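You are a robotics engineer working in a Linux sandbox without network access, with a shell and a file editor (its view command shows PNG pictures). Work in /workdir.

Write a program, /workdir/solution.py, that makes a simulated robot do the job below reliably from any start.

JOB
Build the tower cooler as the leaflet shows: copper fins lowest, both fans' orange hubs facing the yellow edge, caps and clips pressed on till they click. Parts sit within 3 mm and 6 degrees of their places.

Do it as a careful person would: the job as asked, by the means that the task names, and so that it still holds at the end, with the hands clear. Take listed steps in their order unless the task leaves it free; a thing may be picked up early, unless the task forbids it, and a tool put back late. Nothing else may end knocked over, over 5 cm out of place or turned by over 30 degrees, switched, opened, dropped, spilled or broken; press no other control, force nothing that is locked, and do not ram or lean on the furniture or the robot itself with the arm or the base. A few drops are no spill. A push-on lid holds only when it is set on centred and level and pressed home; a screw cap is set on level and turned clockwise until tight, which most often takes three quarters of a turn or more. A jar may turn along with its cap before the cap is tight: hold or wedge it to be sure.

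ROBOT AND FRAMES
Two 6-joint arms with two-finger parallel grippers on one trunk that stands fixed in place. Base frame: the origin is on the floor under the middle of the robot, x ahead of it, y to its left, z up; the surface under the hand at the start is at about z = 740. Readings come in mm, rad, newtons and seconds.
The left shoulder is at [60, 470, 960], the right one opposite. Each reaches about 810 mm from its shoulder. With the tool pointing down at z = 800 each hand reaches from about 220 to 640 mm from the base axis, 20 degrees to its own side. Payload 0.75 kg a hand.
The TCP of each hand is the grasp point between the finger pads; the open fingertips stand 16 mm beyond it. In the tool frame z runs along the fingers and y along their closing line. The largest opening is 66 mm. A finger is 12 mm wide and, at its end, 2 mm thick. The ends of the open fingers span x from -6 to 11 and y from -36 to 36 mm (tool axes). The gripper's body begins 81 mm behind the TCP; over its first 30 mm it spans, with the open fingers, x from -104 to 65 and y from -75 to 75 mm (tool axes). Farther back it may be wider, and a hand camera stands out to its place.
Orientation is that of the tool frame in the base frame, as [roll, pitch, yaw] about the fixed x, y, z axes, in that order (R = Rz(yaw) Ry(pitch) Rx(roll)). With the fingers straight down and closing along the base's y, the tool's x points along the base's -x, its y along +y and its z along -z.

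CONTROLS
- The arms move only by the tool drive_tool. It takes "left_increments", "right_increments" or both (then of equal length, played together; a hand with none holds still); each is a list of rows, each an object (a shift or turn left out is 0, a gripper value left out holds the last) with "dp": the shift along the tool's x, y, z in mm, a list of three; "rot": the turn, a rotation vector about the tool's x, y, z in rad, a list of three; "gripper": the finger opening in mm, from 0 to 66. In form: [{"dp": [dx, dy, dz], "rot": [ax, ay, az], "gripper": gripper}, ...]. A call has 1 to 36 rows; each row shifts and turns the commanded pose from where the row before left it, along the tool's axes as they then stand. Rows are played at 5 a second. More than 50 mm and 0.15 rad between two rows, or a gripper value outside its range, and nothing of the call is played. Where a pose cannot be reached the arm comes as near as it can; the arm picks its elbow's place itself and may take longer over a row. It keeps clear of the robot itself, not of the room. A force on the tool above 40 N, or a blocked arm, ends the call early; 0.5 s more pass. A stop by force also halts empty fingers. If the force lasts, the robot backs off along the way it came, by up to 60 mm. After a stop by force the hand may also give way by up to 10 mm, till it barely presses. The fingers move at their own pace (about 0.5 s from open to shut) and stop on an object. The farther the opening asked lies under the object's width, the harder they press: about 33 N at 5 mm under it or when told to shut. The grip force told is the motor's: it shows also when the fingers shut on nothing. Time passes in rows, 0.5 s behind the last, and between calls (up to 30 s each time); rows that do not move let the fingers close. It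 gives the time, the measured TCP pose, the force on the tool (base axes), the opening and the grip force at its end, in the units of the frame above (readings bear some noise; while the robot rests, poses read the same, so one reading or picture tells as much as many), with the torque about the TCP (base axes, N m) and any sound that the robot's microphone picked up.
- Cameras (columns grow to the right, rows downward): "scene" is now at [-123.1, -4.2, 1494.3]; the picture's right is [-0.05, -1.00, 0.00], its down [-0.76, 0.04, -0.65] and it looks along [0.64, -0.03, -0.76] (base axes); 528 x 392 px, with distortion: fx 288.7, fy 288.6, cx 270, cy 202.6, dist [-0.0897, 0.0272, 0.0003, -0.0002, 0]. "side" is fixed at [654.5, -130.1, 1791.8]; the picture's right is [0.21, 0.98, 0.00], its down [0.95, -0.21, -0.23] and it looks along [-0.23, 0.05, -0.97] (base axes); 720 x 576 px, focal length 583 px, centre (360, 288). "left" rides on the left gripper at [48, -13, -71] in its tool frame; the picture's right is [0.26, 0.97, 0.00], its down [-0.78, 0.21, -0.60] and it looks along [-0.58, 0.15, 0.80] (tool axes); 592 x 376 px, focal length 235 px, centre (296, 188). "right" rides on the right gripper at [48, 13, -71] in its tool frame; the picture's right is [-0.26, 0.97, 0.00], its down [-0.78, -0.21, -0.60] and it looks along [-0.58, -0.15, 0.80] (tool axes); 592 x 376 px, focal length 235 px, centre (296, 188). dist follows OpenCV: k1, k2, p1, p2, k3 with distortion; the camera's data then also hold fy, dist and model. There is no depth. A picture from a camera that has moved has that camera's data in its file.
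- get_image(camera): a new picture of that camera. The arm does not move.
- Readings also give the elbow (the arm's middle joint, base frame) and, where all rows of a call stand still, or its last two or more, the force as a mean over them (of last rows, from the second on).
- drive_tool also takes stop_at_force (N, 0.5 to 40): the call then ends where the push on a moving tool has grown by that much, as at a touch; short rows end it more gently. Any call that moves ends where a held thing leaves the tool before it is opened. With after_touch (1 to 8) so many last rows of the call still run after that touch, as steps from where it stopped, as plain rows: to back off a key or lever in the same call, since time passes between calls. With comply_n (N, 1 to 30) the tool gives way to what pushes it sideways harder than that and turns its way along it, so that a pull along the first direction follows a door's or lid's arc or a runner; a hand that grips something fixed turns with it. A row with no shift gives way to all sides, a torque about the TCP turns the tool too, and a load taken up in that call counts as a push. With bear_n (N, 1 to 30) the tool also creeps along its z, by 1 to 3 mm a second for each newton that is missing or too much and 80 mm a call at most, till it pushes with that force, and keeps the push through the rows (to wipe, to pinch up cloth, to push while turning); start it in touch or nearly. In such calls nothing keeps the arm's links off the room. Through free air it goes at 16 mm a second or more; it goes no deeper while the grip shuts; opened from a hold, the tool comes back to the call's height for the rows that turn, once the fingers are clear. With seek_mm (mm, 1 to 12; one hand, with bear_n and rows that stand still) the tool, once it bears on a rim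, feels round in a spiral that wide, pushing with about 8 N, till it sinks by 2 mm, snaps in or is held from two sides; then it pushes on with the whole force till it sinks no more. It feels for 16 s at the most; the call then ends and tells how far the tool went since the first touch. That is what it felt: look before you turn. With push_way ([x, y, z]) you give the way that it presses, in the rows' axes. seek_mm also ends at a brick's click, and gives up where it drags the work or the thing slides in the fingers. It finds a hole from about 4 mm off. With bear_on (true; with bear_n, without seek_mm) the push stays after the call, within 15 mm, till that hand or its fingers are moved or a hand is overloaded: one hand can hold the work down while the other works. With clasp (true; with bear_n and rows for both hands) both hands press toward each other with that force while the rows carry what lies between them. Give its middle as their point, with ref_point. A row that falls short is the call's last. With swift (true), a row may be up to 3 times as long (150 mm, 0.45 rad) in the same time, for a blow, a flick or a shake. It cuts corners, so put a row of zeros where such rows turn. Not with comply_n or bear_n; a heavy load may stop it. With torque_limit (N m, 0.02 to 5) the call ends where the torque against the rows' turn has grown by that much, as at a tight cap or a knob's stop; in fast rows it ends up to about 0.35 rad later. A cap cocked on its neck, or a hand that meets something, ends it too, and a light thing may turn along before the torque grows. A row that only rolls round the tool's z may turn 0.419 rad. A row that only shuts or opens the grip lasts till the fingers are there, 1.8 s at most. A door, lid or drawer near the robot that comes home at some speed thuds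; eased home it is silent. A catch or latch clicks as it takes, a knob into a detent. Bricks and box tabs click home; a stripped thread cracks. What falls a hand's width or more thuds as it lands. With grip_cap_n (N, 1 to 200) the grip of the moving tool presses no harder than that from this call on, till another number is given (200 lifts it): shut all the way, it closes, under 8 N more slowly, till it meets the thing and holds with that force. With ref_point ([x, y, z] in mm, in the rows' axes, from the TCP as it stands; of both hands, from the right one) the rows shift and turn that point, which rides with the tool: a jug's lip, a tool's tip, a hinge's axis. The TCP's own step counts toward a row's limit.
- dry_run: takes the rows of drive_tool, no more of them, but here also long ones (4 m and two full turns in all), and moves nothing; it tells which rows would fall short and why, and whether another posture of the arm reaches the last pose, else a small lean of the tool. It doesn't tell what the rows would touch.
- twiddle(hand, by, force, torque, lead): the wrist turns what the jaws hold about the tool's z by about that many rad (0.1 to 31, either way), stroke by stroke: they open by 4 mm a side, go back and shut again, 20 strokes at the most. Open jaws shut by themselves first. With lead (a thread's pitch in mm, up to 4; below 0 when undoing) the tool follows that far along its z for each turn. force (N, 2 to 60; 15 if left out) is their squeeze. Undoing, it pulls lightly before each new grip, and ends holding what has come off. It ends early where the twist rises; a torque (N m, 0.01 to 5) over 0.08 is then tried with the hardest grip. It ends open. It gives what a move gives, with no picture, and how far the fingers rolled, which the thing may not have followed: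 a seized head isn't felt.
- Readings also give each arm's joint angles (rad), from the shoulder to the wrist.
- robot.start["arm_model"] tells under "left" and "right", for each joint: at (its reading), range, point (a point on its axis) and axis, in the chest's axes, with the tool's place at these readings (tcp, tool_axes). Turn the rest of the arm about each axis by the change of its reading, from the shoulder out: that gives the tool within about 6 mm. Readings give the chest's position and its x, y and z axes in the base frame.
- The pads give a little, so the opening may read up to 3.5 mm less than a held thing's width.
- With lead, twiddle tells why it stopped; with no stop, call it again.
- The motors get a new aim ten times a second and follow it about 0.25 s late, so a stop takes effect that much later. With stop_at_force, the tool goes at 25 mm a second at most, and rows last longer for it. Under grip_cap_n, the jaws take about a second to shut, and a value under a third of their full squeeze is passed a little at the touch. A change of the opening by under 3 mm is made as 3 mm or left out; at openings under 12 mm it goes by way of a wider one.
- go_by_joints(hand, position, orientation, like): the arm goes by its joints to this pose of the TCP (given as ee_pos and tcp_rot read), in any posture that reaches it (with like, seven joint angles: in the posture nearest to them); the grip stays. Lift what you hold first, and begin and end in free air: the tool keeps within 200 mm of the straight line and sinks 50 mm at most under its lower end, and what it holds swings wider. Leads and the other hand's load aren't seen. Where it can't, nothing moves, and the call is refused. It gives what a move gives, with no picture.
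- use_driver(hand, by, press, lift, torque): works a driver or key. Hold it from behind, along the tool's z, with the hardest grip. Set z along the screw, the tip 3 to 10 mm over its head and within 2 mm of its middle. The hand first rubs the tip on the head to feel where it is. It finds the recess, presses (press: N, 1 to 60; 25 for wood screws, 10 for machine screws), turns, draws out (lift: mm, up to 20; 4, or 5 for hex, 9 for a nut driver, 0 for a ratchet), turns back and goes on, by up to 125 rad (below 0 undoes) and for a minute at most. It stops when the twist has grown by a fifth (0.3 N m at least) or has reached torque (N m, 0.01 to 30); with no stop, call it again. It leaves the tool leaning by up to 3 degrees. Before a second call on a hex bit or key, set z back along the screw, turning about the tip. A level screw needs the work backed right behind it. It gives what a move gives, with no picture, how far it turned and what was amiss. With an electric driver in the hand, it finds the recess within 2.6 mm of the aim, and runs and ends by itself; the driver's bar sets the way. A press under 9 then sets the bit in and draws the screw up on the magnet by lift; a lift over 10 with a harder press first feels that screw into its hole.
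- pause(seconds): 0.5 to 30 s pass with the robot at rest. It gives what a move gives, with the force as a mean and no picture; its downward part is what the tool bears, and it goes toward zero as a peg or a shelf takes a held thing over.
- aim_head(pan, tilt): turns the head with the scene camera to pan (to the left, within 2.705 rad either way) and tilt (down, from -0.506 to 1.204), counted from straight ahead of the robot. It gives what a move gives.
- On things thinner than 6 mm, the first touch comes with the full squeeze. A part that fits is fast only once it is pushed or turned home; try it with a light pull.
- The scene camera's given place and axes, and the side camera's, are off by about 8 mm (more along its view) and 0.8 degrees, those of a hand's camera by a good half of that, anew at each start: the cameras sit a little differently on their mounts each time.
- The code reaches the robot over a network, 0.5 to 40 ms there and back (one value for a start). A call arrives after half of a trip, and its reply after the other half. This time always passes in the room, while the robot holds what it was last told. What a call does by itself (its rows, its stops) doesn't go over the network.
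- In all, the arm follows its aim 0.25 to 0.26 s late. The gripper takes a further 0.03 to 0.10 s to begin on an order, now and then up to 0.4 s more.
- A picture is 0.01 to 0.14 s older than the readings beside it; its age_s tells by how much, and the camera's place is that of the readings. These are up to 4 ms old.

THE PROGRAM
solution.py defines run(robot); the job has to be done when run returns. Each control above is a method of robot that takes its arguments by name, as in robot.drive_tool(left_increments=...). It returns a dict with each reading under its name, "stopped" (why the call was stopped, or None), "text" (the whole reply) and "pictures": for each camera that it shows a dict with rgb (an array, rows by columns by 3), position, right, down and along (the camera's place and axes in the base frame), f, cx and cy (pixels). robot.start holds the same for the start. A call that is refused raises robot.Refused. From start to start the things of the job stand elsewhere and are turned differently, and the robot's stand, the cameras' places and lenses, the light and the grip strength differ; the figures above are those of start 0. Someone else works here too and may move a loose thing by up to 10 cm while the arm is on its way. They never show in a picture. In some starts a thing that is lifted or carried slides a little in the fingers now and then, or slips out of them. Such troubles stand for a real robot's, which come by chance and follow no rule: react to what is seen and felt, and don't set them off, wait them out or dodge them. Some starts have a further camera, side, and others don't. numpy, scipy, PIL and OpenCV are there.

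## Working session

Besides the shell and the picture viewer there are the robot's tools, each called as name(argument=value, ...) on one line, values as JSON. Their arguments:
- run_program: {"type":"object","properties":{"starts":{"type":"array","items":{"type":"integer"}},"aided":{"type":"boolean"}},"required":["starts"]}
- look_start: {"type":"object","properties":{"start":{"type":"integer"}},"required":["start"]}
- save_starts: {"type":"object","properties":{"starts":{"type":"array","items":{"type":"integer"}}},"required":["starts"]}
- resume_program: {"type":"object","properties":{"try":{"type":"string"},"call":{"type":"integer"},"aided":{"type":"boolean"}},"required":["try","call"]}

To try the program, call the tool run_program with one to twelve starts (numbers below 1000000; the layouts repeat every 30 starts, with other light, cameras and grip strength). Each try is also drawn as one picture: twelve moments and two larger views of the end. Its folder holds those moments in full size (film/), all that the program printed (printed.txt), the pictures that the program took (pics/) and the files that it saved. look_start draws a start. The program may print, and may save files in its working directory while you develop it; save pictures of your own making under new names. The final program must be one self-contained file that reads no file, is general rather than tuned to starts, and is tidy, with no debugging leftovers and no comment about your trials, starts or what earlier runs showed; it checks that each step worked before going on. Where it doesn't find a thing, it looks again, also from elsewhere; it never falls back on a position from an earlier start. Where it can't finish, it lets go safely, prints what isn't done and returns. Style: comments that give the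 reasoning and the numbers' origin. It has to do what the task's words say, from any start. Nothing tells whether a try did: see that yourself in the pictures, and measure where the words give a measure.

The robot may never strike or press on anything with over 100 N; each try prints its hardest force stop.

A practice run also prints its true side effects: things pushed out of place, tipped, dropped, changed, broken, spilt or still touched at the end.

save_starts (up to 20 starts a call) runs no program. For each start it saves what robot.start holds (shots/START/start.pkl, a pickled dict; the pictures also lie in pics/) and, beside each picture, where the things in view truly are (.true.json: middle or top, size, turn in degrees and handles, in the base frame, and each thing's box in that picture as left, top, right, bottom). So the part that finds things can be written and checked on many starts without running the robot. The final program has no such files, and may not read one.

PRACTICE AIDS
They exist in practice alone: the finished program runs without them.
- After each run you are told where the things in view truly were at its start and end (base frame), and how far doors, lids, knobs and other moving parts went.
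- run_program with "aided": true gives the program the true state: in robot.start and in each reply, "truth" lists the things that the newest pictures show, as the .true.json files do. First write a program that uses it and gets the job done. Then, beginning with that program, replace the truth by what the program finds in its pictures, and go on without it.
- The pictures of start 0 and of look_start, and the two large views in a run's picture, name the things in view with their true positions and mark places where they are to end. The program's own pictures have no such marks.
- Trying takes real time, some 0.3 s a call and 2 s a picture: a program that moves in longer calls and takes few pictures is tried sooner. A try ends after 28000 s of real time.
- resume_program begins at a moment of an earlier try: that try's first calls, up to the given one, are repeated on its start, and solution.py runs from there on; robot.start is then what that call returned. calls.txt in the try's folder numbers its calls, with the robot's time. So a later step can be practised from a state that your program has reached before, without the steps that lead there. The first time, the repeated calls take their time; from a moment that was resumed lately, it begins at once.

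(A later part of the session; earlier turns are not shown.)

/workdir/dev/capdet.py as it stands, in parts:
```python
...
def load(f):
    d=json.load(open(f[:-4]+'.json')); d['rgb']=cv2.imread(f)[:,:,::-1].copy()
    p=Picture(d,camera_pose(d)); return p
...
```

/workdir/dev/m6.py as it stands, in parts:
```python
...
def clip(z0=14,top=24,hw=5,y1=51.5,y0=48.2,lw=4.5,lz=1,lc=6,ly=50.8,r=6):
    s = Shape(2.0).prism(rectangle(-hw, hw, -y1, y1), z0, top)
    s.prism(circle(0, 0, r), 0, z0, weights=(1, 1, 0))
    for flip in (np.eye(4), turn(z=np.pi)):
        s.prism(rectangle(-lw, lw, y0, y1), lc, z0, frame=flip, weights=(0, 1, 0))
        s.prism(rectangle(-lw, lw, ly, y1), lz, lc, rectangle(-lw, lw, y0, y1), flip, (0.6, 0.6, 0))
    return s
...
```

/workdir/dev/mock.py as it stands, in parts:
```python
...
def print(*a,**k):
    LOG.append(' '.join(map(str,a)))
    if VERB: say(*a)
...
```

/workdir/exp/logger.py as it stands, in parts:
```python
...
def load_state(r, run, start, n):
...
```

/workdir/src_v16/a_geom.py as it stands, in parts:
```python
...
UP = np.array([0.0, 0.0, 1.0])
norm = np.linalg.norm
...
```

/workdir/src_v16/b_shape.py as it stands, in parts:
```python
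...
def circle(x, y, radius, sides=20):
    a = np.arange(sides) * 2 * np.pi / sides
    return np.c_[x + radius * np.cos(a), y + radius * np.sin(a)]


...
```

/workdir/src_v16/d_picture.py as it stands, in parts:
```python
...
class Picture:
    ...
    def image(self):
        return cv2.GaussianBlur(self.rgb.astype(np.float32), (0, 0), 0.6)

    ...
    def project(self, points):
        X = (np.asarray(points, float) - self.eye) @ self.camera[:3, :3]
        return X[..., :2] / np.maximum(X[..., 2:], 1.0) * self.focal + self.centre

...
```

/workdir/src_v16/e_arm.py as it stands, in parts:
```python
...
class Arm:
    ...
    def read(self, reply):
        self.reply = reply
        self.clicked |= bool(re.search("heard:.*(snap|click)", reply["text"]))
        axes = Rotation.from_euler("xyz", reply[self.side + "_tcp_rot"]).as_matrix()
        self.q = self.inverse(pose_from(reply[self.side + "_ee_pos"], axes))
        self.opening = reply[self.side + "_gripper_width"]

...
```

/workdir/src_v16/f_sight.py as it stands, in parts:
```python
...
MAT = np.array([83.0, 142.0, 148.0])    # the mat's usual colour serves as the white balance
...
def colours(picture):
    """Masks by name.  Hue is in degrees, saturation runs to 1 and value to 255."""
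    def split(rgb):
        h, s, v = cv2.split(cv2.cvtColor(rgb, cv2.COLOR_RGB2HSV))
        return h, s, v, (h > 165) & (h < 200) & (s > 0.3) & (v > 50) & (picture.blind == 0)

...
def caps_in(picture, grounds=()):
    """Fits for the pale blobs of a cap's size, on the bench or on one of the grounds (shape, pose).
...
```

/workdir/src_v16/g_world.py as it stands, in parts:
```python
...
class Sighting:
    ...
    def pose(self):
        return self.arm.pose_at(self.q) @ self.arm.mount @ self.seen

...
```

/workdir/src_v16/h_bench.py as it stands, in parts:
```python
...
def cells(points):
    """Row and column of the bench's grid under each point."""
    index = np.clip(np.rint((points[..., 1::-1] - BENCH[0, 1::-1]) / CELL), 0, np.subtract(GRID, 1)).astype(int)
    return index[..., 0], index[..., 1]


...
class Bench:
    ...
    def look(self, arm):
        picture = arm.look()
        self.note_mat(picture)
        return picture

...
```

```bash
cd /workdir && awk '$1>=620 && $1<=830' runs/080_start421/debug.txt | grep -v "measure core\|heard\|load \|LOAD" | cut -c1-150 | awk 'NR<14 || $1>=735' | head -70; ls runs/080_start421/ | tr '\n' ' '; grep -n "def relay" -A18 src/j_skills.py | cut -c1-200;  grep -n "def set_right" -A28 src/*.py | cut -c1-200
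```

```text
 622    hover h 2 miss [0.58 0.27 1.59]
 623    sinks to 5.0: 5.6 [-0.77  0.51 -0.23 -0.06  0.19] False
 624    stir 5.6 -> 1.8 [0.18 0.52] [1.4, 4.1, 1.9] False
 625    push 6 [-0.03  0.62  0.69] [0.5, 1.7, 9.6] 11.1 True
 627   STEP 10 cap
 629    heights [0.46, 0.46, 0.41] 0
 629    measure cap 0.46 77 [ 0.58 -0.37 -0.    0.05  0.01 -0.  ] 
 631    heights [0.12, 0.12, 0.1] 0
 631    measure cap 0.12 77 [ 1.3  -2.25 -0.01 -0.02 -0.02  0.  ] 
 631 Once more, as the cap is not where it was.
 642    examine cap [ 498.92 -221.61  748.15] 0 [[(0.8, True), (0.8, False)], [], []] 0.0
 656    examine cap [ 742.57 -153.73  774.66] 0 [[(0.8, True), (0.8, False)], [(0.8, True)], [(0.8, True)]] 0.0
 660    examine cap [760.51 -61.82 748.15] 0 [[(0.8, True), (0.8, False)], [], []] 0.0
 745    hover h 2 miss [-0.61  0.73  1.94]
 746    sinks to 5.0: 6.6 [-2.83  0.93 -0.23 -0.27  0.57] False
 747    stir 6.6 -> 3.4 [-0.29 -0.09] [3.0, 5.7, -0.4] False
 748    push 6 [-0.19  0.21  1.12] [2.4, 3.4, 4.4] 10.9 False
 749    push 9 [ 0.1   0.31 -0.29] [0.8, 1.3, 10.9] 10.9 True
 751   STEP 11 cap
 751 Once more, as the cap seems to lie where it cannot be taken.
 758    examine cap [ 750.18 -153.32  766.53] 0 [[(0.8, True), (0.8, False)], [(0.8, True)], [(0.8, True)]] 0.0
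 762    examine cap [745.6  -91.81 773.14] 0 [[(0.8, True), (0.8, False)], [], [(0.8, True)]] 0.0
 766    examine cap [743.57 -91.46 775.03] 0 [[(0.8, True), (0.8, False)], [], [(0.8, True)], [(0.8, True)], []] 0.0
 771    examine cap [772.7  110.15 748.15] 0 [[(0.8, True), (0.8, False)], [], []] 0.0
 778    examine cap [751.71 -81.95 762.88] 0 [[(0.8, True), (0.8, False)], [(0.8, True)], []] 0.0
 782    examine cap [751.82 -82.85 763.74] 0 [[(0.8, True), (0.8, False)], [(0.8, True)], [], [(0.8, True)], []] 0.0
 782 Once more, as the cap seems to lie where it cannot be taken.
 788    examine cap [767.22 -81.46 752.34] 0 [[(0.8, True), (0.8, False)], [(0.8, True)], []] 0.0
 792    examine cap [767.22 -81.46 752.34] 0 [[(0.8, True), (0.8, False)], [(0.8, True)], [], [], []] 0.0
 796    examine cap [ 754.   -151.72  763.71] 0 [[(0.8, True), (0.8, False)], [(0.8, True)], [(0.8, True)]] 0.0
 796 Once more, as the cap seems to lie where it cannot be taken.
 802    examine cap [ 752.95 -152.6   763.84] 0 [[(0.8, True), (0.8, False)], [], [(0.8, True)]] 0.0
 806    examine cap [ 745.43 -152.34  771.55] 0 [[(0.8, True), (0.8, False)], [], [(0.8, True)], [(0.8, True)], []] 0.0
 814    examine cap [ 750.99 -153.1   765.39] 0 [[(0.8, True), (0.8, False)], [(0.8, True)], [(0.8, True)]] 0.0
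 818    examine cap [764.66 -85.98 751.61] 0 [[(0.8, True), (0.8, False)], [(0.8, True)], []] 0.0
 822    examine cap [760.22 -79.43 753.29] 0 [[(0.8, True), (0.8, False)], [(0.8, True)], [], [(0.8, True)], []] 0.0
 822 Once more, as the cap seems to lie where it cannot be taken.
 828    examine cap [767.54 -81.12 748.15] 0 [[(0.8, True), (0.8, False)], [], []] 0.0
calls.txt debug.txt film film.png log.pkl pics printed.txt solution.py state_404.pkl state_427.pkl state_452.pkl state_476.pkl state_517.pkl state_533.pkl state_55.pkl state_555.pkl state_579.pkl state_603.pkl state_627.pkl state_751.pkl state_971.pkl 162:    def relay(self, part, finals):
163-        """Set a part down where one of these (cost, arm, grip) can take it."""
164-        finals = sorted((final for final in finals if final[0] < np.inf), key=lambda final: final[0])
165-        if not finals:
166-            raise Failure("the %s's place on the tower is out of reach" % part.kind)
167-        few = [final for arm in self.arms for final in [f for f in finals if f[1] is arm][:60]]
168-        if not (self.move_part(part, lambda: self.plan_relay(part, few)) or self.nudge(part)):
169-            if self.set_right(part):
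170-                raise Trouble("the %s had to be pushed free" % part.kind)
171-            self.dead_ends.append(middle(part))
172-            self.lose(part)
173-            raise Trouble("the %s seems to lie where it cannot be taken" % part.kind)
174-
175-    def push_along(self, way):
176-        """Push a part with the shut fingertips."""
177-        arm, (start, end) = way.arm, way.grip
178-        print("   push along", way.part.kind, offset(way.part.pose, way.goal) * (1, 1, 1, 57, 57, 57))
179-        self.other(arm).park()
180-        arm.travel(shift(z=25) @ start, grip=0)
src/j_skills.py:240:    def set_right(self, part):
src/j_skills.py-241-        """One step toward making a part that fell awkwardly lie so that it can be gripped; whether there was one."""
src/j_skills.py-242-        flat = part.kind in ("fan", "cradle") and np.ptp(corners_of(part.kind, part.pose)[:, 2]) < 40 and middle(part)[2] < TABLE + 35
src/j_skills.py-243-        roll = flat and self.best_roll(part, part.pose, self.room([part]))
src/j_skills.py-244-        way = roll or (flat and self.push_to_roll(part))
src/j_skills.py-245-        around = [p for p in self.loose if p is not part and not p.awkward and norm(middle(p) - middle(part)) < 150]
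src/j_skills.py-246-        if flat and not way and around:     # make room, beginning with the tallest and nearest
src/j_skills.py-247-            self.set_aside(min(around, key=lambda p: norm(middle(p) - middle(part) - 100 * UP)), footprint(part.kind, part.pose, 110))
src/j_skills.py-248-            return True
src/j_skills.py-249-        way = way or self.best_shove(part)
src/j_skills.py-250-        if way is not None and not self.clear(way):
src/j_skills.py-251-            if roll:
src/j_skills.py-252-                self.roll_up(way)
src/j_skills.py-253-            else:
src/j_skills.py-254-                self.shove(way)
src/j_skills.py-255-        return way is not None
src/j_skills.py-256-
src/j_skills.py-257-    def turn_cap(self, cap):
src/j_skills.py-258-        """Give a cap a quarter turn toward upright: take it with the hand leaning one way, and set it
src/j_skills.py-259-        down with the hand leaning the other way.  It rocks the last 10 degrees by itself."""
src/j_skills.py-260-        rest = shift(z=1) @ on_mat("cap", tilt_of(cap.pose) - 80)
src/j_skills.py-261-        hemmed_in = not cap.flat and -4 < self.leeway[cells(middle(cap))] < 16      # too near a prop for leaning fingers
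src/j_skills.py-262-        if hemmed_in or not self.move_part(cap, lambda: self.plan(cap, self.handy_spots(cap, rest), 25, STEEP)):
src/j_skills.py-263-            self.relay(cap, [(cost, self.arms[1], grip) for cost, grip in grips(cap, STEEP[:1], False) if not grip.hold.cost])
src/j_skills.py-264-
src/j_skills.py-265-    def fetch(self, kind, goals, rise):
src/j_skills.py-266-        """Take a part of this kind in a grip with which it can go to one of the goals: (arm, goal)."""
src/j_skills.py-267-        for _ in range(10):
src/j_skills.py-268-            parts = [part for part in self.loose if part.kind == kind and not part.awkward]
```

```bash
cd /workdir && cat src/h_bench.py | sed -n '/^class/,$p' | grep -n "def " | cut -c1-120; sed -n '/    def find_again/,/^    def survey\|^class /p' src/h_bench.py | cut -c1-190 | head -150
```

```text
4:    def __init__(self, robot):
18:    def other(self, arm):
21:    def shape_of(self, part):
24:    def standing(self, but=None):
27:    def add_to_tower(self, kind, seat):
32:    def take_away(self, part):
43:    def lose(self, part):
50:    def note_mat(self, picture):
58:    def find_props(self):
66:    def note_props(self, props):
71:    def leeway_of(self, points):
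77:    def brink(self):
81:    def look(self, arm):
86:    def view(self, arm, target, distance, yaw=None):
94:    def nearest_arm(self, place):
97:    def closer_views(self, part, k):
109:    def wide_views(self, views):
113:    def survey(self):
117:        def take(views):
146:    def screens_for(self, part):
150:    def unaccounted(self, part, pose):
159:    def borne(self, stay):
165:    def strays(self, picture, part):
170:        def unknown(fit):
188:    def sight_again(self, picture, part, stay):
195:        def fit_from(pose, spread):
200:        def fit_turned(x, y):
217:    def examine(self, part, views):
237:    def look_for(self, part, views, tried):
252:    def look_round(self, part, place):
264:    def find_again(self, part, everywhere=True):
274:    def has_ground(self, cap, pose):
280:    def measure(self, picture, part, reach, turns=(0,), screens=(), least=0.5):
    def find_again(self, part, everywhere=True):
        """Look for a lost part, first around its last place; whether it was found."""
        last, tried = part.pose[:3, 3] * (1, 1, 0) + TABLE * UP, []
        found = (self.look_for(part, [(self.nearest_arm(last), last, 340, yaw) for yaw in (None, 1.0, -1.0)], tried)
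                 or everywhere and (part.kind not in ("core", "cap") and self.look_round(part, last)
                                    or self.look_for(part, [view for views in VIEWS for view in self.wide_views(views)], tried)))
        self.loose += [part] * (found and part is not self.core)
        return found

    # ---- finding one part exactly
    def has_ground(self, cap, pose):
        """Whether a cap could rest at this pose: on the bench, well onto a prop, on a part, or on something beside the mat."""
        place = centre_of("cap", pose)
        grounds = [self.leeway < -3, *(footprint(p.kind, p.pose) for p in self.standing(cap)), ~grown(self.mat, 12)]
        return place[2] < TABLE + 10 or any(ground[cells(place)] for ground in grounds)

    def measure(self, picture, part, reach, turns=(0,), screens=(), least=0.5):
        """Update a part's pose from a picture, if at least this share of its edges is found."""
        screens = list(screens) + self.screens_for(part)
        if part.kind == "cap":
            fits = cap_near(picture, part.pose, reach)
            fit = max(fits, key=lambda fit: fit.share + 0.04 * (fit is fits[0]) + 0.2 * self.has_ground(part, fit.pose))
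        else:
            start, spread = part.resting(), (10, 10, 1.5, 0.004, 0.004, 0.1) if part.flat else (10, 10, 2.5, 0.025, 0.025, 0.1)
            fit = picture.find(self.shape_of(part), [turned(start, a * DEG) for a in turns], reach, prior_in(inv(start)[:3, :3], spread), screens)
        print("   measure", part.kind, round(fit.share, 2), round(fit.seen), offset(part.pose, fit.pose) * (1, 1, 1, 57, 57, 57),
              "" if part.kind == "cap" else painted(picture, PAINT[part.kind], fit.pose)[:, 0])
        if fit.share > least:
            part.pose = fit.pose
        return fit.share > least
```

```bash
cd /workdir && python - <<'E' | cut -c1-200
import pickle,numpy as np,cv2
L=pickle.load(open('runs/080_start421/log.pkl','rb'))
ims=[]
for e in L:
    if e['name']=='get_image' and e['n'] in (629,631,634,636,638,640,642,644,646):
        for c,p in e['out']['pictures'].items():
            im=cv2.imdecode(np.frombuffer(p['rgb'],np.uint8),1)[...,::-1].copy()
            P=np.array([497,-221,746.])-p['position']
            u,v=[p['f']*P@p[k]/(P@p['along'])+p[c2] for k,c2 in (('right','cx'),('down','cy'))]
            cv2.circle(im,(int(u),int(v)),25,(0,0,255),1); cv2.putText(im,str(e['n']),(5,20),0,.7,(0,255,255),2)
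            ims.append(cv2.resize(im,(592,376)))
        print(e['n'],[(t['name'][-4:],t['centre'][:2]) for t in e['out'].get('truth') or [] if t['name'] in('cooler fan','pipe cap')])
while len(ims)%3: ims.append(ims[0]*0)
cv2.imwrite('tmp.png',np.vstack([np.hstack(ims[i:i+3]) for i in range(0,min(len(ims),6),3)]))
E
```

```text
629 [(' fan', [469.0, -200.0]), (' fan', [338.0, -441.0]), (' cap', [327.0, -27.0]), (' cap', [348.0, -1.0]), (' cap', [497.0, -221.0]), (' cap', [660.0, -212.0])]
631 [(' fan', [469.0, -200.0]), (' fan', [338.0, -441.0]), (' cap', [327.0, -27.0]), (' cap', [348.0, -1.0]), (' cap', [497.0, -221.0]), (' cap', [660.0, -212.0])]
634 [(' fan', [469.0, -200.0]), (' fan', [338.0, -441.0]), (' cap', [327.0, -27.0]), (' cap', [348.0, -1.0]), (' cap', [497.0, -221.0]), (' cap', [660.0, -212.0])]
636 [(' fan', [469.0, -200.0]), (' fan', [338.0, -441.0]), (' cap', [327.0, -27.0]), (' cap', [348.0, -1.0]), (' cap', [497.0, -221.0]), (' cap', [660.0, -212.0])]
638 [(' fan', [469.0, -200.0]), (' fan', [338.0, -441.0]), (' cap', [327.0, -27.0]), (' cap', [348.0, -1.0]), (' cap', [497.0, -221.0]), (' cap', [660.0, -212.0])]
640 [(' fan', [469.0, -200.0]), (' fan', [338.0, -441.0]), (' cap', [327.0, -27.0]), (' cap', [348.0, -1.0]), (' cap', [497.0, -221.0]), (' cap', [660.0, -212.0])]
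642 [(' fan', [469.0, -200.0]), (' fan', [338.0, -441.0]), (' cap', [327.0, -27.0]), (' cap', [348.0, -1.0]), (' cap', [497.0, -221.0]), (' cap', [660.0, -212.0])]
644 [(' fan', [469.0, -200.0]), (' fan', [338.0, -441.0]), (' cap', [327.0, -27.0]), (' cap', [348.0, -1.0]), (' cap', [497.0, -221.0]), (' cap', [660.0, -212.0])]
646 [(' fan', [469.0, -200.0]), (' fan', [338.0, -441.0]), (' cap', [327.0, -27.0]), (' cap', [348.0, -1.0]), (' cap', [497.0, -221.0]), (' cap', [660.0, -212.0])]
```

View /workdir/tmp.png

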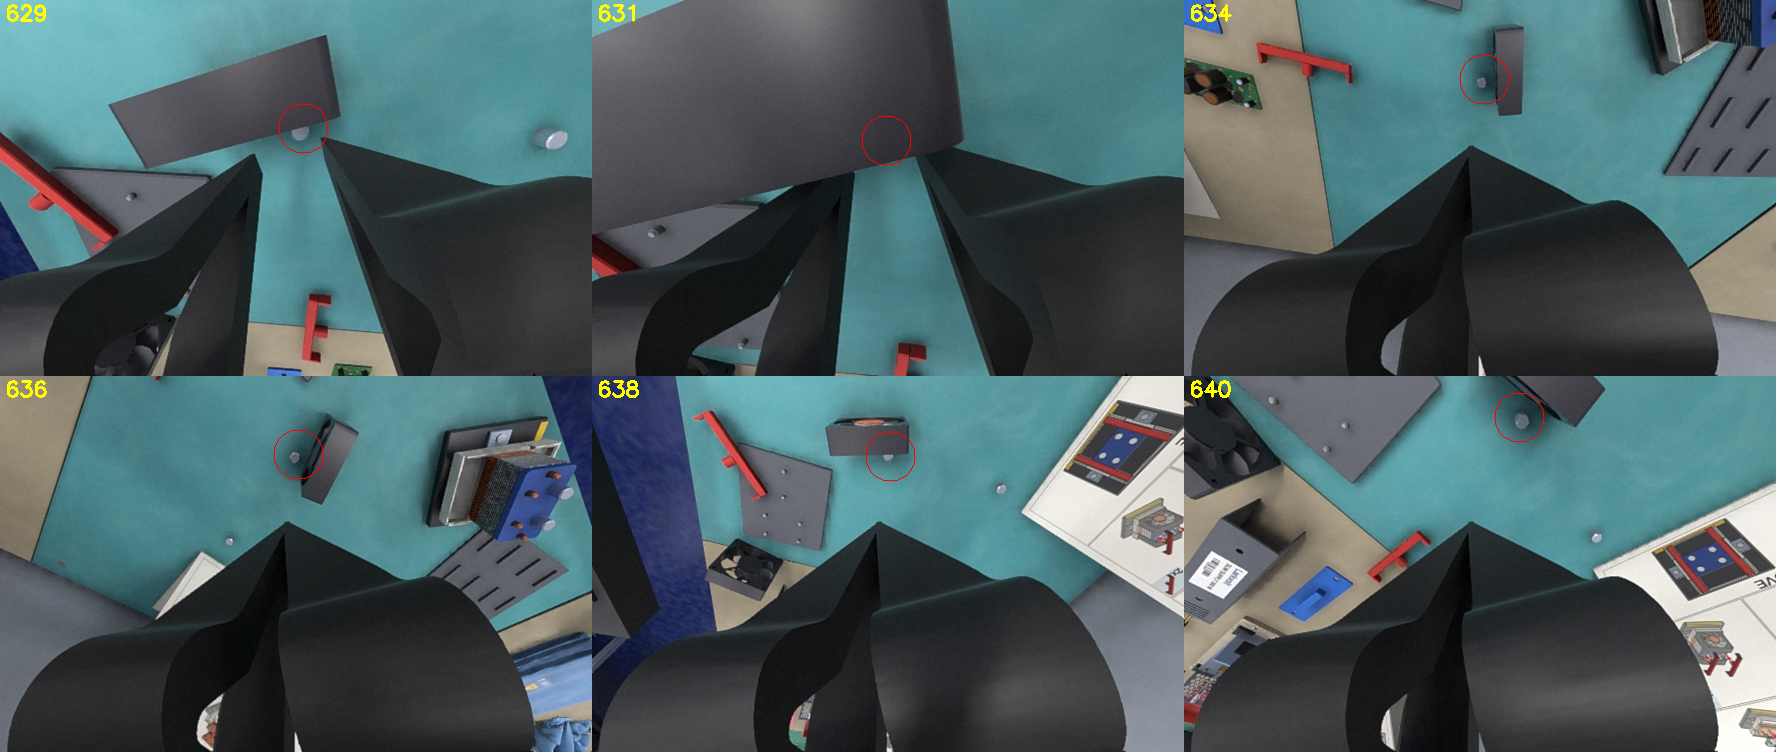

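```bash
cd /workdir && python - <<'E' | cut -c1-200
import pickle,numpy as np,glob
for n in (55,404,517,627):
    d=pickle.load(open('runs/080_start421/state_%d.pkl'%n,'rb'))
    print(n,[(k,T[:2,3].round().tolist()) for k,T in d['parts'] if k in('fan','cap')])
L=pickle.load(open('runs/080_start421/log.pkl','rb'))
last=None
for e in L:
    for t in e['out'].get('truth') or []:
        if t['name']=='cooler fan' and t['centre'][0]>400 and t['centre']!=last: last=t['centre']; print(e['n'],last,t['yaw'])
E
grep -n "fan" runs/080_start421/debug.txt | head -12 | cut -c1-150;  sed -n '/    def screens_for/,/    def find_again/p' src/h_bench.py | cut -c1-200; sed -n '/    def closer_views/,/    def wide_views/p' src/h_bench.py | cut -c1-200
```

```text
55 [('fan', [470.0, -147.0]), ('fan', [339.0, -441.0]), ('cap', [589.0, -176.0]), ('cap', [660.0, -212.0]), ('cap', [558.0, -264.0]), ('cap', [497.0, -221.0])]
404 [('fan', [339.0, -441.0]), ('cap', [589.0, -176.0]), ('cap', [660.0, -212.0]), ('cap', [558.0, -264.0]), ('cap', [497.0, -221.0]), ('fan', [470.0, -199.0])]
517 [('fan', [339.0, -441.0]), ('cap', [589.0, -176.0]), ('cap', [660.0, -212.0]), ('cap', [558.0, -264.0]), ('cap', [497.0, -221.0]), ('fan', [470.0, -199.0])]
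627 [('fan', [339.0, -441.0]), ('cap', [660.0, -212.0]), ('cap', [497.0, -221.0]), ('fan', [470.0, -199.0])]
1 [469.0, -147.0, 780.0] -164.0
101 [468.0, -148.0, 800.0] -165.0
103 [470.0, -202.0, 802.0] -161.0
105 [470.0, -200.0, 787.0] -160.0
106 [470.0, -200.0, 780.0] -160.0
107 [469.0, -200.0, 780.0] -160.0
16:  55    survey fan [ 469.67 -147.4   739.74] 0 1.36 -1.25
17:  55    survey fan [ 339.31 -441.35  739.87] 0 1.03 -0.65
41:  94    measure fan 0.92 186 [-0.12 -0.48 -0.1   0.07 -0.1  -0.05] [0.82 0.78]
42:  96    measure fan 0.83 359 [-0.17  0.12  0.34  0.02 -0.21 -0.2 ] [1.   0.74]
43: 100    pick fan right pitch 0 skew 0 miss [-0.19  0.62  0.04] width 24.1 25 28.0
44: 102    load fan 0.96 262 [-0.04  0.51  0.5   0.38  0.07  0.2 ]
45: 104    load fan 0.97 262 [-0.    0.02 -0.02  0.01  0.    0.01]
47: 110    measure fan 0.96 186 [ 0.84 -0.45 -0.15 -0.1  -0.3   0.04] [1.   0.75]
    def screens_for(self, part):
        """(shape, pose) of what may hide some of a part."""
        return [(self.shape_of(p), p.pose) for p in self.standing(part) if norm(p.pose[:3, 3] - part.pose[:3, 3]) < 160]

    def unaccounted(self, part, pose):
        """Whether what was seen at this pose can be this part: it is not one that is known, or some detail of one."""
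        place, (apart, clear) = centre_of(part.kind, pose), (8, 3) if part.kind == "cap" else (14, 0)
        if sum(norm(place - other) < 12 for other in self.dead_ends) > 1:
            return False
        return corners_of(part.kind, pose)[:, 2].min() > TABLE - 20 and all(
            norm(middle(p) - place) > apart if p.kind == part.kind else self.shape_of(p).depth(carry(inv(p.pose), place[None]))[0] < -clear
            for p in self.standing(part))

    def borne(self, stay):
        """Whether the bench, a prop or a part is under what was seen.  If not, it may be a drawing in the leaflet."""
        corners = corners_of(stay.kind, stay.pose)
        return corners[:, 2].min() < TABLE + 20 or any(
            self.shape_of(p).depth(carry(inv(p.pose), corners)).max() > -15 for p in self.standing())

    def strays(self, picture, part):
        """Sightings of this part's kind, however it lies, that no known part accounts for."""
        kind, others = part.kind, self.standing(part)
        tower = [(self.tower, self.core.pose)] * (part is not self.core)

        def unknown(fit):
            return self.unaccounted(part, fit.pose)

        if kind == "cap":       # a sighting does not tell its height, so the known caps are blanked out
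            for pose in [p.pose for p in others if p.kind == kind] + [self.core.pose @ seat for k, seat in self.built if k == kind]:
                picture.blind |= picture.outline(SHAPES[kind], pose, 2)
            fits = sorted(caps_in(picture, tower), key=lambda fit: norm((fit.pose - part.pose)[:2, 3]))
            return [Sighting(picture, kind, fit) for fit in fits]
        fits = list(filter(unknown, sighted(picture, kind, lies_of(kind)[0])))
        if not any(fit.share > 0.85 for fit in fits):
            # It may lie on the tower; or against or under something, and have no outline on that side.
            on_tower, blanked = BENCH[norm((BENCH - self.core.pose[:3, 3])[:, :2], axis=1) < 75], copy.copy(picture)
            blanked.blind = np.bitwise_or.reduce([picture.blind] + [picture.outline(self.shape_of(p), p.pose, 2) for p in others])
            for view, rise, places in ((picture, 0, BENCH), (picture, 40, on_tower), (picture, 100, on_tower), (blanked, 0, BENCH)):
                for lie in lies_of(kind):
                    fits += filter(unknown, sighted(view, kind, lie._replace(rest=shift(z=rise) @ lie.rest), True, places))
        return [Sighting(picture, kind, fit, tower) for fit in distinct(fits, lambda pose: centre_of(kind, pose))]

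    def sight_again(self, picture, part, stay):
        """The sightings of a lost part near where it was last seen: from some sides a clip or a
        cradle looks much the same whichever way up it is."""
        if part.kind == "cap":
            misses = [(norm(picture.project(s.pose[:3, 3]) - picture.project(stay.pose[:3, 3])), s) for s in self.strays(picture, part)]
            return [s for miss, s in sorted(misses, key=lambda item: item[0])[:1] if miss < 25]

        def fit_from(pose, spread):
            starts = [turned(pose, a * DEG, centre) for a in (-6, 0, 6)]
            fit = picture.find(SHAPES[part.kind], starts, 20, spread, screens, 5)
            return picture.fit(SHAPES[part.kind], fit.pose, spread, screens=screens)

        def fit_turned(x, y):
            fit = fit_from(stay.pose @ shift(*centre) @ turn(x * DEG, y * DEG) @ shift(*-centre), (15, 15, 15, 0.15, 0.15, 0.15))
            square = grounded(part.kind, fit.pose)
            if square is not None:      # that is how most things come to rest, so it is believed if it fits about as well
                other = fit_from(square, prior_in(inv(square)[:3, :3], (15, 15, 2, 0.008, 0.008, 0.15)))
                fit = other if other.share > fit.share - 0.04 else fit
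            return fit if convincing(picture, part.kind, fit) and fit.seen > 50 else None

        screens, centre, fits = self.screens_for(stay) if part is not self.core else (), centre_of(part.kind, np.eye(4)), []
        for roll in {"clip": (0, 90, 180, 270), "cradle": (0, 180)}.get(part.kind, (0,)):
            fits += filter(None, [fit_turned(0, roll)])
            if part.kind not in ("core", "clip") and not any(fit.share > 0.85 and fit.seen > 150 for fit in fits):
                # What leans on something may have been taken for upright, or the other way round.
                leaning = filter(None, (fit_turned(x, roll + y) for x, y in ((30, 0), (-30, 0), (0, 30), (0, -30))))
                fits += sorted(leaning, key=lambda fit: fit.merit)[-1:]
        return [Sighting(picture, part.kind, fit, screens) for fit in fits]

    def examine(self, part, views):
        """Whether further views bear out these (lists of sightings) of a lost part; if so it gets its new pose."""
        stay = consensus(views)
        for k in range(3):
            for picture in filter(None, (self.view(*view) for view in self.closer_views(stay, k))):
                views.append(self.sight_again(picture, part, stay))
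                stay = consensus(views)
            print("   examine", part.kind, middle(stay), round(lean(stay.pose) / DEG), [[(round(s.share, 2), s in stay.sightings) for s in v] for v in views], round(stay.hub, 2))
            if len(stay.sightings) <= k + 1:
                return False
            if not stay.doubtful:
                break
        if stay.doubtful or stay.sunken or not self.borne(stay) or not self.unaccounted(part, stay.pose):
            return False
        stay.settle()
        if part.kind == "cap" and norm(middle(stay) - middle(part)) < 12:       # these views do not tell how it lies
            stay.pose = shift(*middle(stay) - middle(part)) @ part.pose
        part.pose, part.flat, part.rest = stay.pose, stay.flat, stay.rest
        return True

    def look_for(self, part, views, tried):
        """Whether one of these views shows a lost part.  No place is tried more than twice."""
        for picture in filter(None, (self.view(*view) for view in views)):
            self.note_mat(picture)
            if part is self.core and self.built:        # its colours are covered up by now
                if self.measure(picture, part, 110, range(-40, 41, 10), least=0.6):
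                    return True
                continue
            for sighting in self.strays(picture, part):
                if sum(norm(centre_of(part.kind, sighting.pose) - place) < 25 for place in tried) < 2:
                    tried.append(centre_of(part.kind, sighting.pose))
                    if self.examine(part, [[sighting] + self.sight_again(picture, part, Stay(part.kind, sighting.pose))]):
                        return True
        return False

    def look_round(self, part, place):
        """Whether slanting views from all round a place, taken together, show a lost part.
        One picture alone seldom tells how something leans."""
        views = [(self.nearest_arm(place), place + side * carry(turn(z=yaw), (0, 130, 0)), 320, yaw) for yaw in (0.8, 0, -0.8) for side in (-1, 1)]
        pictures = list(filter(None, (self.view(*view) for view in views)))
        poses = carved(pictures, part.kind, place, [(self.shape_of(p), p.pose) for p in self.standing()]) if pictures else ()
        options = [[self.sight_again(picture, part, Stay(part.kind, pose)) for picture in pictures] for pose in poses]
        options = [(consensus(views), views) for views in options if any(views)]
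        options.sort(key=lambda option: -sum(s.merit for s in option[0].sightings))
        print("   round", [(middle(stay).round(), round(lean(stay.pose) / DEG), len(stay.sightings), round(stay.evidence, 2)) for stay, _ in options])
        return any(self.examine(part, views) for stay, views in options[:3] if len(stay.sightings) > 1 and self.unaccounted(part, stay.pose))

    def find_again(self, part, everywhere=True):
    def closer_views(self, part, k):
        """Two views from either side of a part; the larger k, the more from the side."""
        place = middle(part)
        arm = self.nearest_arm(place)
        if part.kind == "fan" and k and not part.awkward:       # its faces show best at the wide picture's ends
            outward = np.arctan2(*(place - arm.shoulder)[1::-1])
            return [(arm, place + side * (60 + 30 * k) * part.pose[:3, 1], 250, outward + wrap(heading(part.pose) - outward, np.pi)) for side in (-1, 1)]
        yaws = np.array([-1, 1]) * (0.4 + 0.5 * k)
        if part.kind == "cradle" or part.awkward:       # these fill the picture's clear band from top to bottom
            return [(arm, place + np.sign(yaw) * carry(turn(z=yaw), (0, 60, 0)), 270, yaw) for yaw in yaws]
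        return [(arm, place + np.sign(yaw) * 50 * part.pose[:3, level_axis(part.pose)], 260, yaw) for yaw in yaws]

    def wide_views(self, views):
```

```bash
cd /workdir && sed -n '/    def view/,/    def nearest_arm/p' src/h_bench.py | cut -c1-200; grep -n "def view_pose" -A22 src/*.py | cut -d- -f3- | cut -c1-200; sed -n '/    def room/,/    def set_aside\|    def plan_relay/p' src/i_plan.py | cut -c1-200 | head -50; sed -n '/    def set_aside/,/    def relay/p' src/j_skills.py | cut -c1-200; sed -n '/^def caps_in/,/^def cap_near/p' src/f_sight.py | cut -c1-200; grep -n "def hides" -A14 src/b_shape.py | cut -c1-160; sed -n '/    def reach_for/,/planned, place/p' src/j_skills.py | cut -c1-200
```

```text
    def view(self, arm, target, distance, yaw=None):
        """A picture of a place, or None if the arm cannot get one."""
        pose = arm.viewpoint(np.asarray(target, float), distance, yaw)
        if pose is not None and arm.load is None:
            self.other(arm).park()
            arm.travel(pose, grip=0)
            return arm.look()

    def nearest_arm(self, place):
    def room(self, but=(), reserved=NOWHERE):
        """For each cell, the distance to the nearest thing, if the parts in `but` were gone."""
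        bare = self.mat.copy()
        for part in but:
            bare |= footprint(part.kind, part.pose, 12 if part.kind in ("fan", "core") else 8) & ~self.props
        for part in self.standing():
            if part not in but:
                bare &= ~footprint(part.kind, part.pose, 12 if part.kind in ("fan", "core") else 0)
        return depth_in(bare & ~reserved)

    def spots(self, part, rest, reserved=NOWHERE):
        """All (cost, pose) at which a part can rest on bare mat; it is better with room around it, near by, and off the brink."""
        outline, room, found = ground_points(part.kind, rest), self.room(reserved=reserved), []
        places = lattice(np.arange(270, 620, 10), np.arange(-450, 300, 10), 0)
        drawbacks = norm(places[:, :2] - part.pose[:2, 3], axis=1) / 50 + np.maximum(self.brink - places[:, 0], 0) / 2
        for yaw in np.arange(0, 360, 20) * DEG:
            spare, pose = room[cells(places[:, None] + carry(turn(z=yaw), outline))].min(1), turn(z=yaw) @ rest
            costs = 2 * np.maximum(22 - spare, 0) + drawbacks
            found += [(cost, shift(*place) @ pose) for cost, place in zip(costs[spare >= 8], places[spare >= 8])]
        return found

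    def handy_spots(self, part, rest, reserved=NOWHERE, arm=None):
        """The best of those spots that an upright hand (the right one, if none is named) reaches easily."""
        shoulder = (arm or self.arms[1]).shoulder[:2]
        spots = [(cost + max(norm(pose[:2, 3] - shoulder) - 500, 0) / 3, pose) for cost, pose in self.spots(part, rest, reserved)]
        return sorted(spots, key=lambda spot: spot[0])[:900]

    def plan_relay(self, part, finals):
    def set_aside(self, part, reserved, depth=0):
        """Move a part to a free place outside the reserved cells.  If it is hemmed in, it is pushed clear; if not even that, it is worked round."""
        rest = on_mat(part.kind, tilt_of(part.pose))
        if any(self.move_part(part, lambda: self.plan(part, self.handy_spots(part, rest, reserved, arm), 25), reserved, depth) for arm in self.arms[::-1]):
            return
        way = self.push_clear(part) or self.best_shove(part)
        if way is None:
            self.stuck.add(part)
        else:
            self.shove(way)
        raise Trouble("the %s cannot be lifted out of the way" % part.kind)

    def relay(self, part, finals):
def caps_in(picture, grounds=()):
    """Fits for the pale blobs of a cap's size, on the bench or on one of the grounds (shape, pose).
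    Each pins down only the line of sight."""
    _, labels, stats, middles = cv2.connectedComponentsWithStats(colours(picture)["pale"].astype(np.uint8))
    found = []
    for i in np.flatnonzero(stats[1:, cv2.CC_STAT_AREA] > 10) + 1:
        x, y, w, h, _ = stats[i]
        blob = binary_fill_holes(np.pad(labels[y:y + h, x:x + w] == i, 1))      # upside down, a cap shows its dark hole
        area, place = blob.sum(), picture.on_plane(middles[i], TABLE + 12)
        for shape, pose in grounds:
            ray = np.linspace(picture.eye, place, 200)
            hits = ray[shape.depth(carry(inv(pose), ray - 10 * UP)) > 0]
            place = hits[0] if len(hits) else place
        sight = place - picture.eye
        scale = sight @ picture.camera[:3, 2] / picture.focal                 # mm per pixel
        size = area * scale ** 2 * (unit(sight) @ picture.camera[:3, 2])      # a cap shows 113 to 180 square mm
        radius = cv2.distanceTransform(blob.astype(np.uint8), cv2.DIST_L2, 5).max() * scale
        if (65 < size < 300 and radius > 3.8 and area > 0.5 * w * h and picture.shows(np.array([[x, y], [x + w, y + h]])).all()
                and (place[:2] > BENCH[0, :2]).all() and (place[:2] < BENCH[-1, :2]).all()):
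            info = np.zeros((6, 6))
            info[:3, :3] = (np.eye(3) - np.outer(unit(sight), unit(sight))) / (1.0 + scale) ** 2
            found.append(Fit(shift(*place - 10 * UP), info, 0.8, 1.0))
    return found


def tilt_of(pose):
    """Degrees: 0 for what is upright, 90 for what lies on its side, 180 for what is upside down."""
    return 90 * round(lean(pose) / (90 * DEG))


def cap_at(place, tilt, yaw=0.0):
    """The pose of a cap with its middle at this place."""
    return shift(*place) @ turn(z=yaw) @ turn(y=tilt * DEG) @ shift(z=-6)


def on_mat(kind, tilt):
    """How a part rests on the mat, upright or with this tilt."""
    if kind == "cap":
        return cap_at((0, 0, TABLE + 6), tilt)
    return shift(z=TABLE + 7.7) @ turn(y=96 * DEG) if kind == "clip" and tilt else shift(z=TABLE)


def grounded(kind, pose):
    """The pose with the lowest face square on the mat, if it is within 15 degrees and 8 mm of that; else None."""
    up = pose[2, :3]
    square = pose @ turn(*np.cross(np.sign(up) * (np.abs(up) > np.cos(15 * DEG)), up))
    square = shift(*(centre_of(kind, pose) - centre_of(kind, square))[:2], TABLE - corners_of(kind, square)[:, 2].min()) @ square
    near = np.abs(up).max() > np.cos(15 * DEG) and abs(centre_of(kind, square) - centre_of(kind, pose))[2] < 8
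    return square if near and kind != "clip" else None


def cap_merit(picture, fit):
    """From above, a cap on its side is nearly a square.  But its highlights run along its
    axis, and its open end is dark."""
    pose, eye = fit.pose, carry(inv(fit.pose), picture.eye) - (0, 0, 6)
    facing = unit(eye)[2]
    grey = picture.image.sum(2)
    side = carry(pose, 6 * unit(eye * (1, 1, 0)) + lattice((-2, 0, 2), (-2, 0, 2), (3, 5, 7, 9)))
    axis = unit(picture.project(side[0] + pose[:3, 2]) - picture.project(side[0]))
    slopes = np.stack([picture.at(slope, picture.project(side)).sum(1) for slope in picture.slopes], 1)
    stripes = 1 - 2 * ((slopes @ axis) ** 2).sum() / ((slopes ** 2).sum() + 1) if abs(facing) < 0.7 else 0.0
    end = 12.3 * (facing > 0)
    centre = picture.at(grey, picture.project(carry(pose, lattice((-1, 1), (-1, 1), end)))).mean()
    rim = picture.at(grey, picture.project(carry(pose, np.c_[circle(0, 0, 4.4), np.full(20, end)]))).mean()
    hole = np.clip((0.85 - centre / (rim + 1)) / 0.15, -1, 1) if abs(facing) > 0.4 else 0.0
    return fit.share + 0.12 * min(stripes, 0.3) - 0.1 * np.sign(facing) * hole


def cap_near(picture, expected, reach):
70:    def hides(self, eye, points, margin=-0.15):
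71-        """Which points have a solid between them and the eye (solids grown by margin)."""
72-        hidden = np.zeros(len(points), bool)
73-        rays = points - eye
74-        for normals, levels, _ in self.solids:
75-            rate = rays @ normals.T
76-            t = (levels + margin - normals @ eye) / np.where(np.abs(rate) < 1e-9, 1e-9, rate)
77-            enter = np.where(rate < 0, t, 0).max(1)
78-            leave = np.where(rate >= 0, t, 1).min(1)
79-            hidden |= enter < leave
80-        return hidden
81-
82-    def depth(self, points):
83-        """About how far each point lies inside the shape; negative outside."""
84-        return np.max([(levels - points @ normals.T).min(1) for normals, levels, _ in self.solids], axis=0)
    def reach_for(self, arm, part, grip, above=20):
        """Look, come nearer and look again, go down and shut the fingers.  Returns the part's pose in the tool frame."""
        planned, place = part.pose, middle(part)
```

```bash
cd /workdir && sed -n '/^def colours/,/^def [a-bd-z]/p' src/f_sight.py | cut -c1-200 | head -40; cat > dev/capdbg.py <<'E'
import glob,os,pickle,sys
os.chdir('/tmp')
for f in sorted(glob.glob('/workdir/src/[a-y]_*.py'))+['/workdir/exp/logger.py']: exec(compile(open(f).read(),f,'exec'))
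say=builtins.print
def pictures(run,st,state,ns):
    b=load_state(None,run,st,state); L=pickle.load(open('/workdir/runs/%03d_start%d/log.pkl'%(run,st),'rb')); last={}
    for e in L:
        if e['name']!='get_image': last=e['out']
        elif e['n'] in ns and e['kw']['camera'] in('left','right'):
            side=e['kw']['camera']; arm=[a for a in b.arms if a.side==side][0]; arm.read(last)
            p=dict(e['out']['pictures'][side]); p['rgb']=cv2.imdecode(np.frombuffer(p['rgb'],np.uint8),1)
            class R:
                def get_image(s,camera): return {'pictures':{side:p}}
            arm.robot=R(); yield b,arm,e,arm.look()
if __name__=='__main__':
    tiles=[]
    for b,arm,e,pic in pictures(80,421,627,(634,636,638,640,642)):
        u=pic.project(np.array([497,-221,750.])).round().astype(int)
        fits=caps_in(pic); say(e['n'],u,[f.pose[:2,3].round() for f in fits if f.pose[0,3]<700],pic.image[u[1],u[0]], pic.image[u[1],u[0]-25])
        im=np.pad((np.clip(pic.image/pic.image.max(),0,1)*255).astype(np.uint8),((30,30),(30,30),(0,0)))[u[1]:u[1]+60,u[0]:u[0]+60,::-1]
        m=np.pad(colours(pic)['pale'],30)[u[1]:u[1]+60,u[0]:u[0]+60]
        tiles.append(np.vstack([im,np.dstack([m*255]*3).astype(np.uint8)]))
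    cv2.imwrite('/workdir/tmp.png',cv2.resize(np.hstack(tiles),None,fx=4,fy=4,interpolation=cv2.INTER_NEAREST))
E
python dev/capdbg.py | cut -c1-200
```

```text
def colours(picture):
    """Masks by name.  Hue is in degrees, saturation runs to 1 and value to 255."""
    def split(rgb):
        h, s, v = cv2.split(cv2.cvtColor(rgb, cv2.COLOR_RGB2HSV))
        return h, s, v, (h > 165) & (h < 200) & (s > 0.3) & (v > 50) & (picture.blind == 0)

    rgb = picture.image
    mat = split(rgb)[3]
    if mat.sum() > 1500:
        rgb = (rgb * MAT / np.median(rgb[mat], axis=0)).astype(np.float32)
    h, s, v, mat = split(rgb)
    warmth = (rgb[..., 0] - rgb[..., 2]) / (v + 1)
    copper = (h >= 11) & (h < 34) & (s > 0.38) & (v > 45)
    dark = (v < 55) | ((v < 110) & (s < 0.3))
    return {"mat": mat, "copper": copper, "dark": dark, "frame": dark | copper,
            "red": ((h > 340) | (h < 11)) & (s > 0.35) & (v > 45),
            "yellow": (h > 38) & (h < 75) & (s > 0.42) & (v > 110),
            "blue": (h > 208) & (h < 245) & (s > 0.42) & (v > 55),
            "pale": (v > 125) & (s < 0.25) & (warmth < 0.1)}


def ring(x, y, z):
634 [297  81] [] [ 92.85 100.4  113.71] [ 78.57 137.21 143.19]
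636 [295  80] [array([271.,  89.]), array([302., 128.]), array([ 659., -212.])] [ 87.8   94.03 107.65] [ 73.47 129.3  135.24]
638 [294  80] [array([ 499., -222.]), array([ 660., -210.])] [140.87 148.72 165.22] [ 78.64 114.1  119.19]
640 [337  44] [array([ 659., -211.])] [ 96.15 104.03 117.49] [ 73.52 125.27 130.8 ]
642 [247  69] [] [113.51 121.02 136.92] [ 84.45 146.17 151.65]
```

View /workdir/tmp.png

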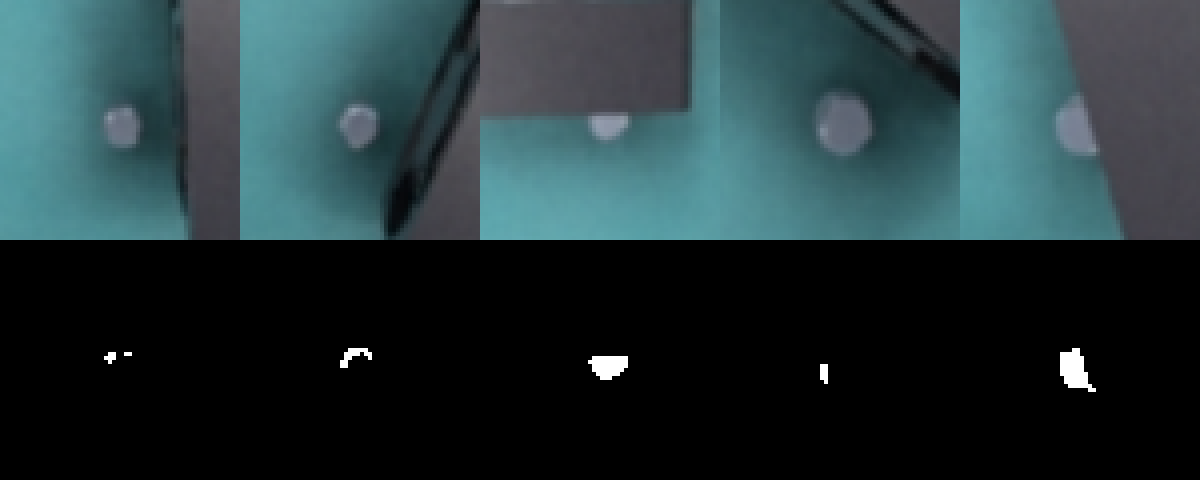

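```bash
cd /workdir && grep -n '"pale"' src/*.py | cut -c1-170; grep -n "^MAT" src/*.py | cut -c1-150; cat > dev/capeval.py <<'E'
exec(open('/workdir/dev/capdbg.py').read().split("if __name__")[0])
import random
old=colours
def make(k,floor,sig):
    def col(picture):
        c=old(picture); rgb=picture.image
        h,s,v=cv2.split(cv2.cvtColor(rgb,cv2.COLOR_RGB2HSV)); mat=(h>165)&(h<200)&(s>0.3)&(v>50)&(picture.blind==0)
        if mat.sum()>1500: rgb=(rgb*MAT/np.median(rgb[mat],axis=0)).astype(np.float32)
        h,s,v=cv2.split(cv2.cvtColor(rgb,cv2.COLOR_RGB2HSV)); mat=c['mat']; warmth=(rgb[...,0]-rgb[...,2])/(v+1)
        light=(gaussian_filter(v*mat,sig)+0.01*MAT.max())/(gaussian_filter(mat*np.float32(1),sig)+0.01)
        c['pale']=(v>np.clip(k*light,floor,125))&(s<0.25)&(warmth<0.1); return c
    return col
variants={'old':old,'.85/92/4':make(.85,92,4),'.75/85/4':make(.75,85,4),'.95/92/4':make(.95,92,4),'flat100':make(0,100,4)}
tot={k:np.zeros(3,int) for k in variants}
for run in map(int,sys.argv[1].split(',')):
  for d in sorted(glob.glob('/workdir/runs/%03d_start*'%run)):
    st=int(d.split('start')[-1]); n=min(int(f.split('_')[-1][:-4]) for f in glob.glob(d+'/state_*.pkl'))
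    ns=set(range(15,n))|(set(range(632,720)) if st==421 else set(range(590,720)) if st==418 else set())
    for b,arm,e,pic in pictures(run,st,n,ns):
        if arm.opening>5: continue
        caps=np.array([t['centre'] for t in e['out'].get('truth') or [] if t['name']=='pipe cap' and t['centre'][2]<770]).reshape(-1,3)
        u=pic.project(caps) if len(caps) else np.zeros((0,2))
        row=[]
        for k,f in variants.items():
            colours=f; fits=caps_in(pic); at=[pic.project(x.pose[:3,3]+8*UP) for x in fits]
            hit=sum(any(norm(a-c)<9 for a in at) for c in u); false=[x for a,x in zip(at,fits) if not any(norm(a-c)<9 for c in u)]
            r=np.array([hit,len(false),sum(b.mat[cells(x.pose[:3,3])] for x in false)]); tot[k]+=r; row.append(hit)
        if len(set(row))>1 and os.environ.get('V'): say(st,e['n'],row)
for k in tot: say(k,tot[k])
E
(V=1 timeout 500 python dev/capeval.py 80 > /tmp/e80.txt 2>&1 & V=1 timeout 500 python dev/capeval.py 73,70 > /tmp/e73.txt 2>&1; wait); tail -n 5 /tmp/e80.txt /tmp/e73.txt | cut -c1-150; head -n -5 /tmp/e80.txt | head -40 | tr '\n' ';'; head -n -5 /tmp/e73.txt | head -40 | tr '\n' ';'
```

```text
src/f_sight.py:26:            "pale": (v > 125) & (s < 0.25) & (warmth < 0.1)}
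src/f_sight.py:40:    "copper": plate_paint("copper"), "aluminium": plate_paint("pale"), "cover": plate_paint("blue"),
src/f_sight.py:41:    "cradle": [("pale", True, lattice((-38, -10, 10, 38), (-45, -18, 18, 45), 17)), ("pale", False, ring(53, 60, 11))],
src/f_sight.py:203:    _, labels, stats, middles = cv2.connectedComponentsWithStats(colours(picture)["pale"].astype(np.uint8))
src/f_sight.py:4:MAT = np.array([83.0, 142.0, 148.0])    # the mat's usual colour serves as the white balance
==> /tmp/e80.txt <==
old [320 149  26]
.85/92/4 [325 199  42]
.75/85/4 [320 289  50]
.95/92/4 [328 191  32]
flat100 [309 244  37]

==> /tmp/e73.txt <==
old [529 180   7]
.85/92/4 [521 310  40]
.75/85/4 [503 451  48]
.95/92/4 [529 267  21]
flat100 [494 385  24]
326 17 [1, 1, 0, 1, 0];326 37 [1, 1, 1, 1, 0];398 17 [2, 2, 1, 2, 1];398 19 [2, 3, 2, 2, 2];398 37 [3, 3, 3, 3, 2];398 46 [0, 1, 1, 0, 1];400 17 [1, 1, 1, 1, 0];412 21 [2, 2, 2, 2, 1];412 42 [3, 3, 3, 3, 2];412 46 [2, 2, 2, 2, 1];415 29 [1, 1, 1, 1, 0];415 40 [4, 4, 4, 4, 3];415 42 [1, 1, 1, 1, 0];415 52 [3, 3, 3, 3, 2];416 17 [1, 1, 0, 1, 0];416 37 [1, 1, 1, 1, 0];418 17 [3, 2, 2, 3, 2];418 19 [2, 2, 1, 2, 1];418 29 [2, 1, 1, 2, 1];418 31 [3, 2, 2, 3, 2];418 33 [3, 2, 1, 3, 1];418 37 [1, 0, 0, 1, 1];421 634 [0, 1, 1, 1, 1];421 636 [1, 2, 2, 2, 2];421 640 [1, 2, 2, 2, 2];421 642 [0, 1, 1, 1, 1];421 662 [1, 2, 2, 2, 1];421 664 [0, 1, 1, 1, 1];421 668 [1, 2, 2, 2, 2];421 681 [0, 0, 0, 0, 1];421 708 [0, 0, 1, 0, 0];421 718 [1, 2, 2, 2, 2];142 31 [3, 3, 2, 3, 2];142 33 [1, 1, 0, 1, 1];142 40 [3, 3, 2, 3, 2];142 42 [3, 3, 2, 3, 2];144 19 [2, 2, 2, 2, 1];144 29 [1, 1, 0, 1, 0];144 31 [2, 2, 1, 2, 2];144 33 [2, 2, 1, 2, 1];144 40 [2, 2, 1, 2, 1];145 40 [4, 4, 4, 4, 3];146 17 [1, 0, 0, 1, 0];148 17 [3, 2, 2, 3, 2];148 19 [2, 1, 1, 2, 0];148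 29 [3, 2, 2, 3, 1];148 31 [3, 2, 2, 3, 1];148 33 [3, 2, 2, 3, 1];148 37 [1, 0, 0, 0, 0];149 17 [1, 0, 0, 1, 0];149 19 [2, 1, 1, 2, 1];149 29 [2, 2, 1, 2, 1];163 19 [1, 1, 0, 1, 0];163 33 [3, 3, 3, 3, 2];164 23 [3, 3, 2, 3, 2];170 17 [2, 2, 1, 2, 1];173 17 [1, 1, 0, 1, 0];115 29 [1, 1, 1, 1, 0];115 31 [2, 2, 2, 2, 1];115 40 [4, 4, 4, 4, 3];115 42 [1, 1, 1, 1, 0];133 17 [4, 4, 3, 4, 4];133 19 [1, 1, 0, 1, 0];133 33 [3, 3, 3, 3, 2];135 19 [2, 2, 1, 2, 2];136 19 [2, 2, 2, 2, 1];136 37 [2, 2, 1, 2, 1];139 37 [2, 2, 1, 2, 1];141 19 [1, 2, 2, 2, 2];
```

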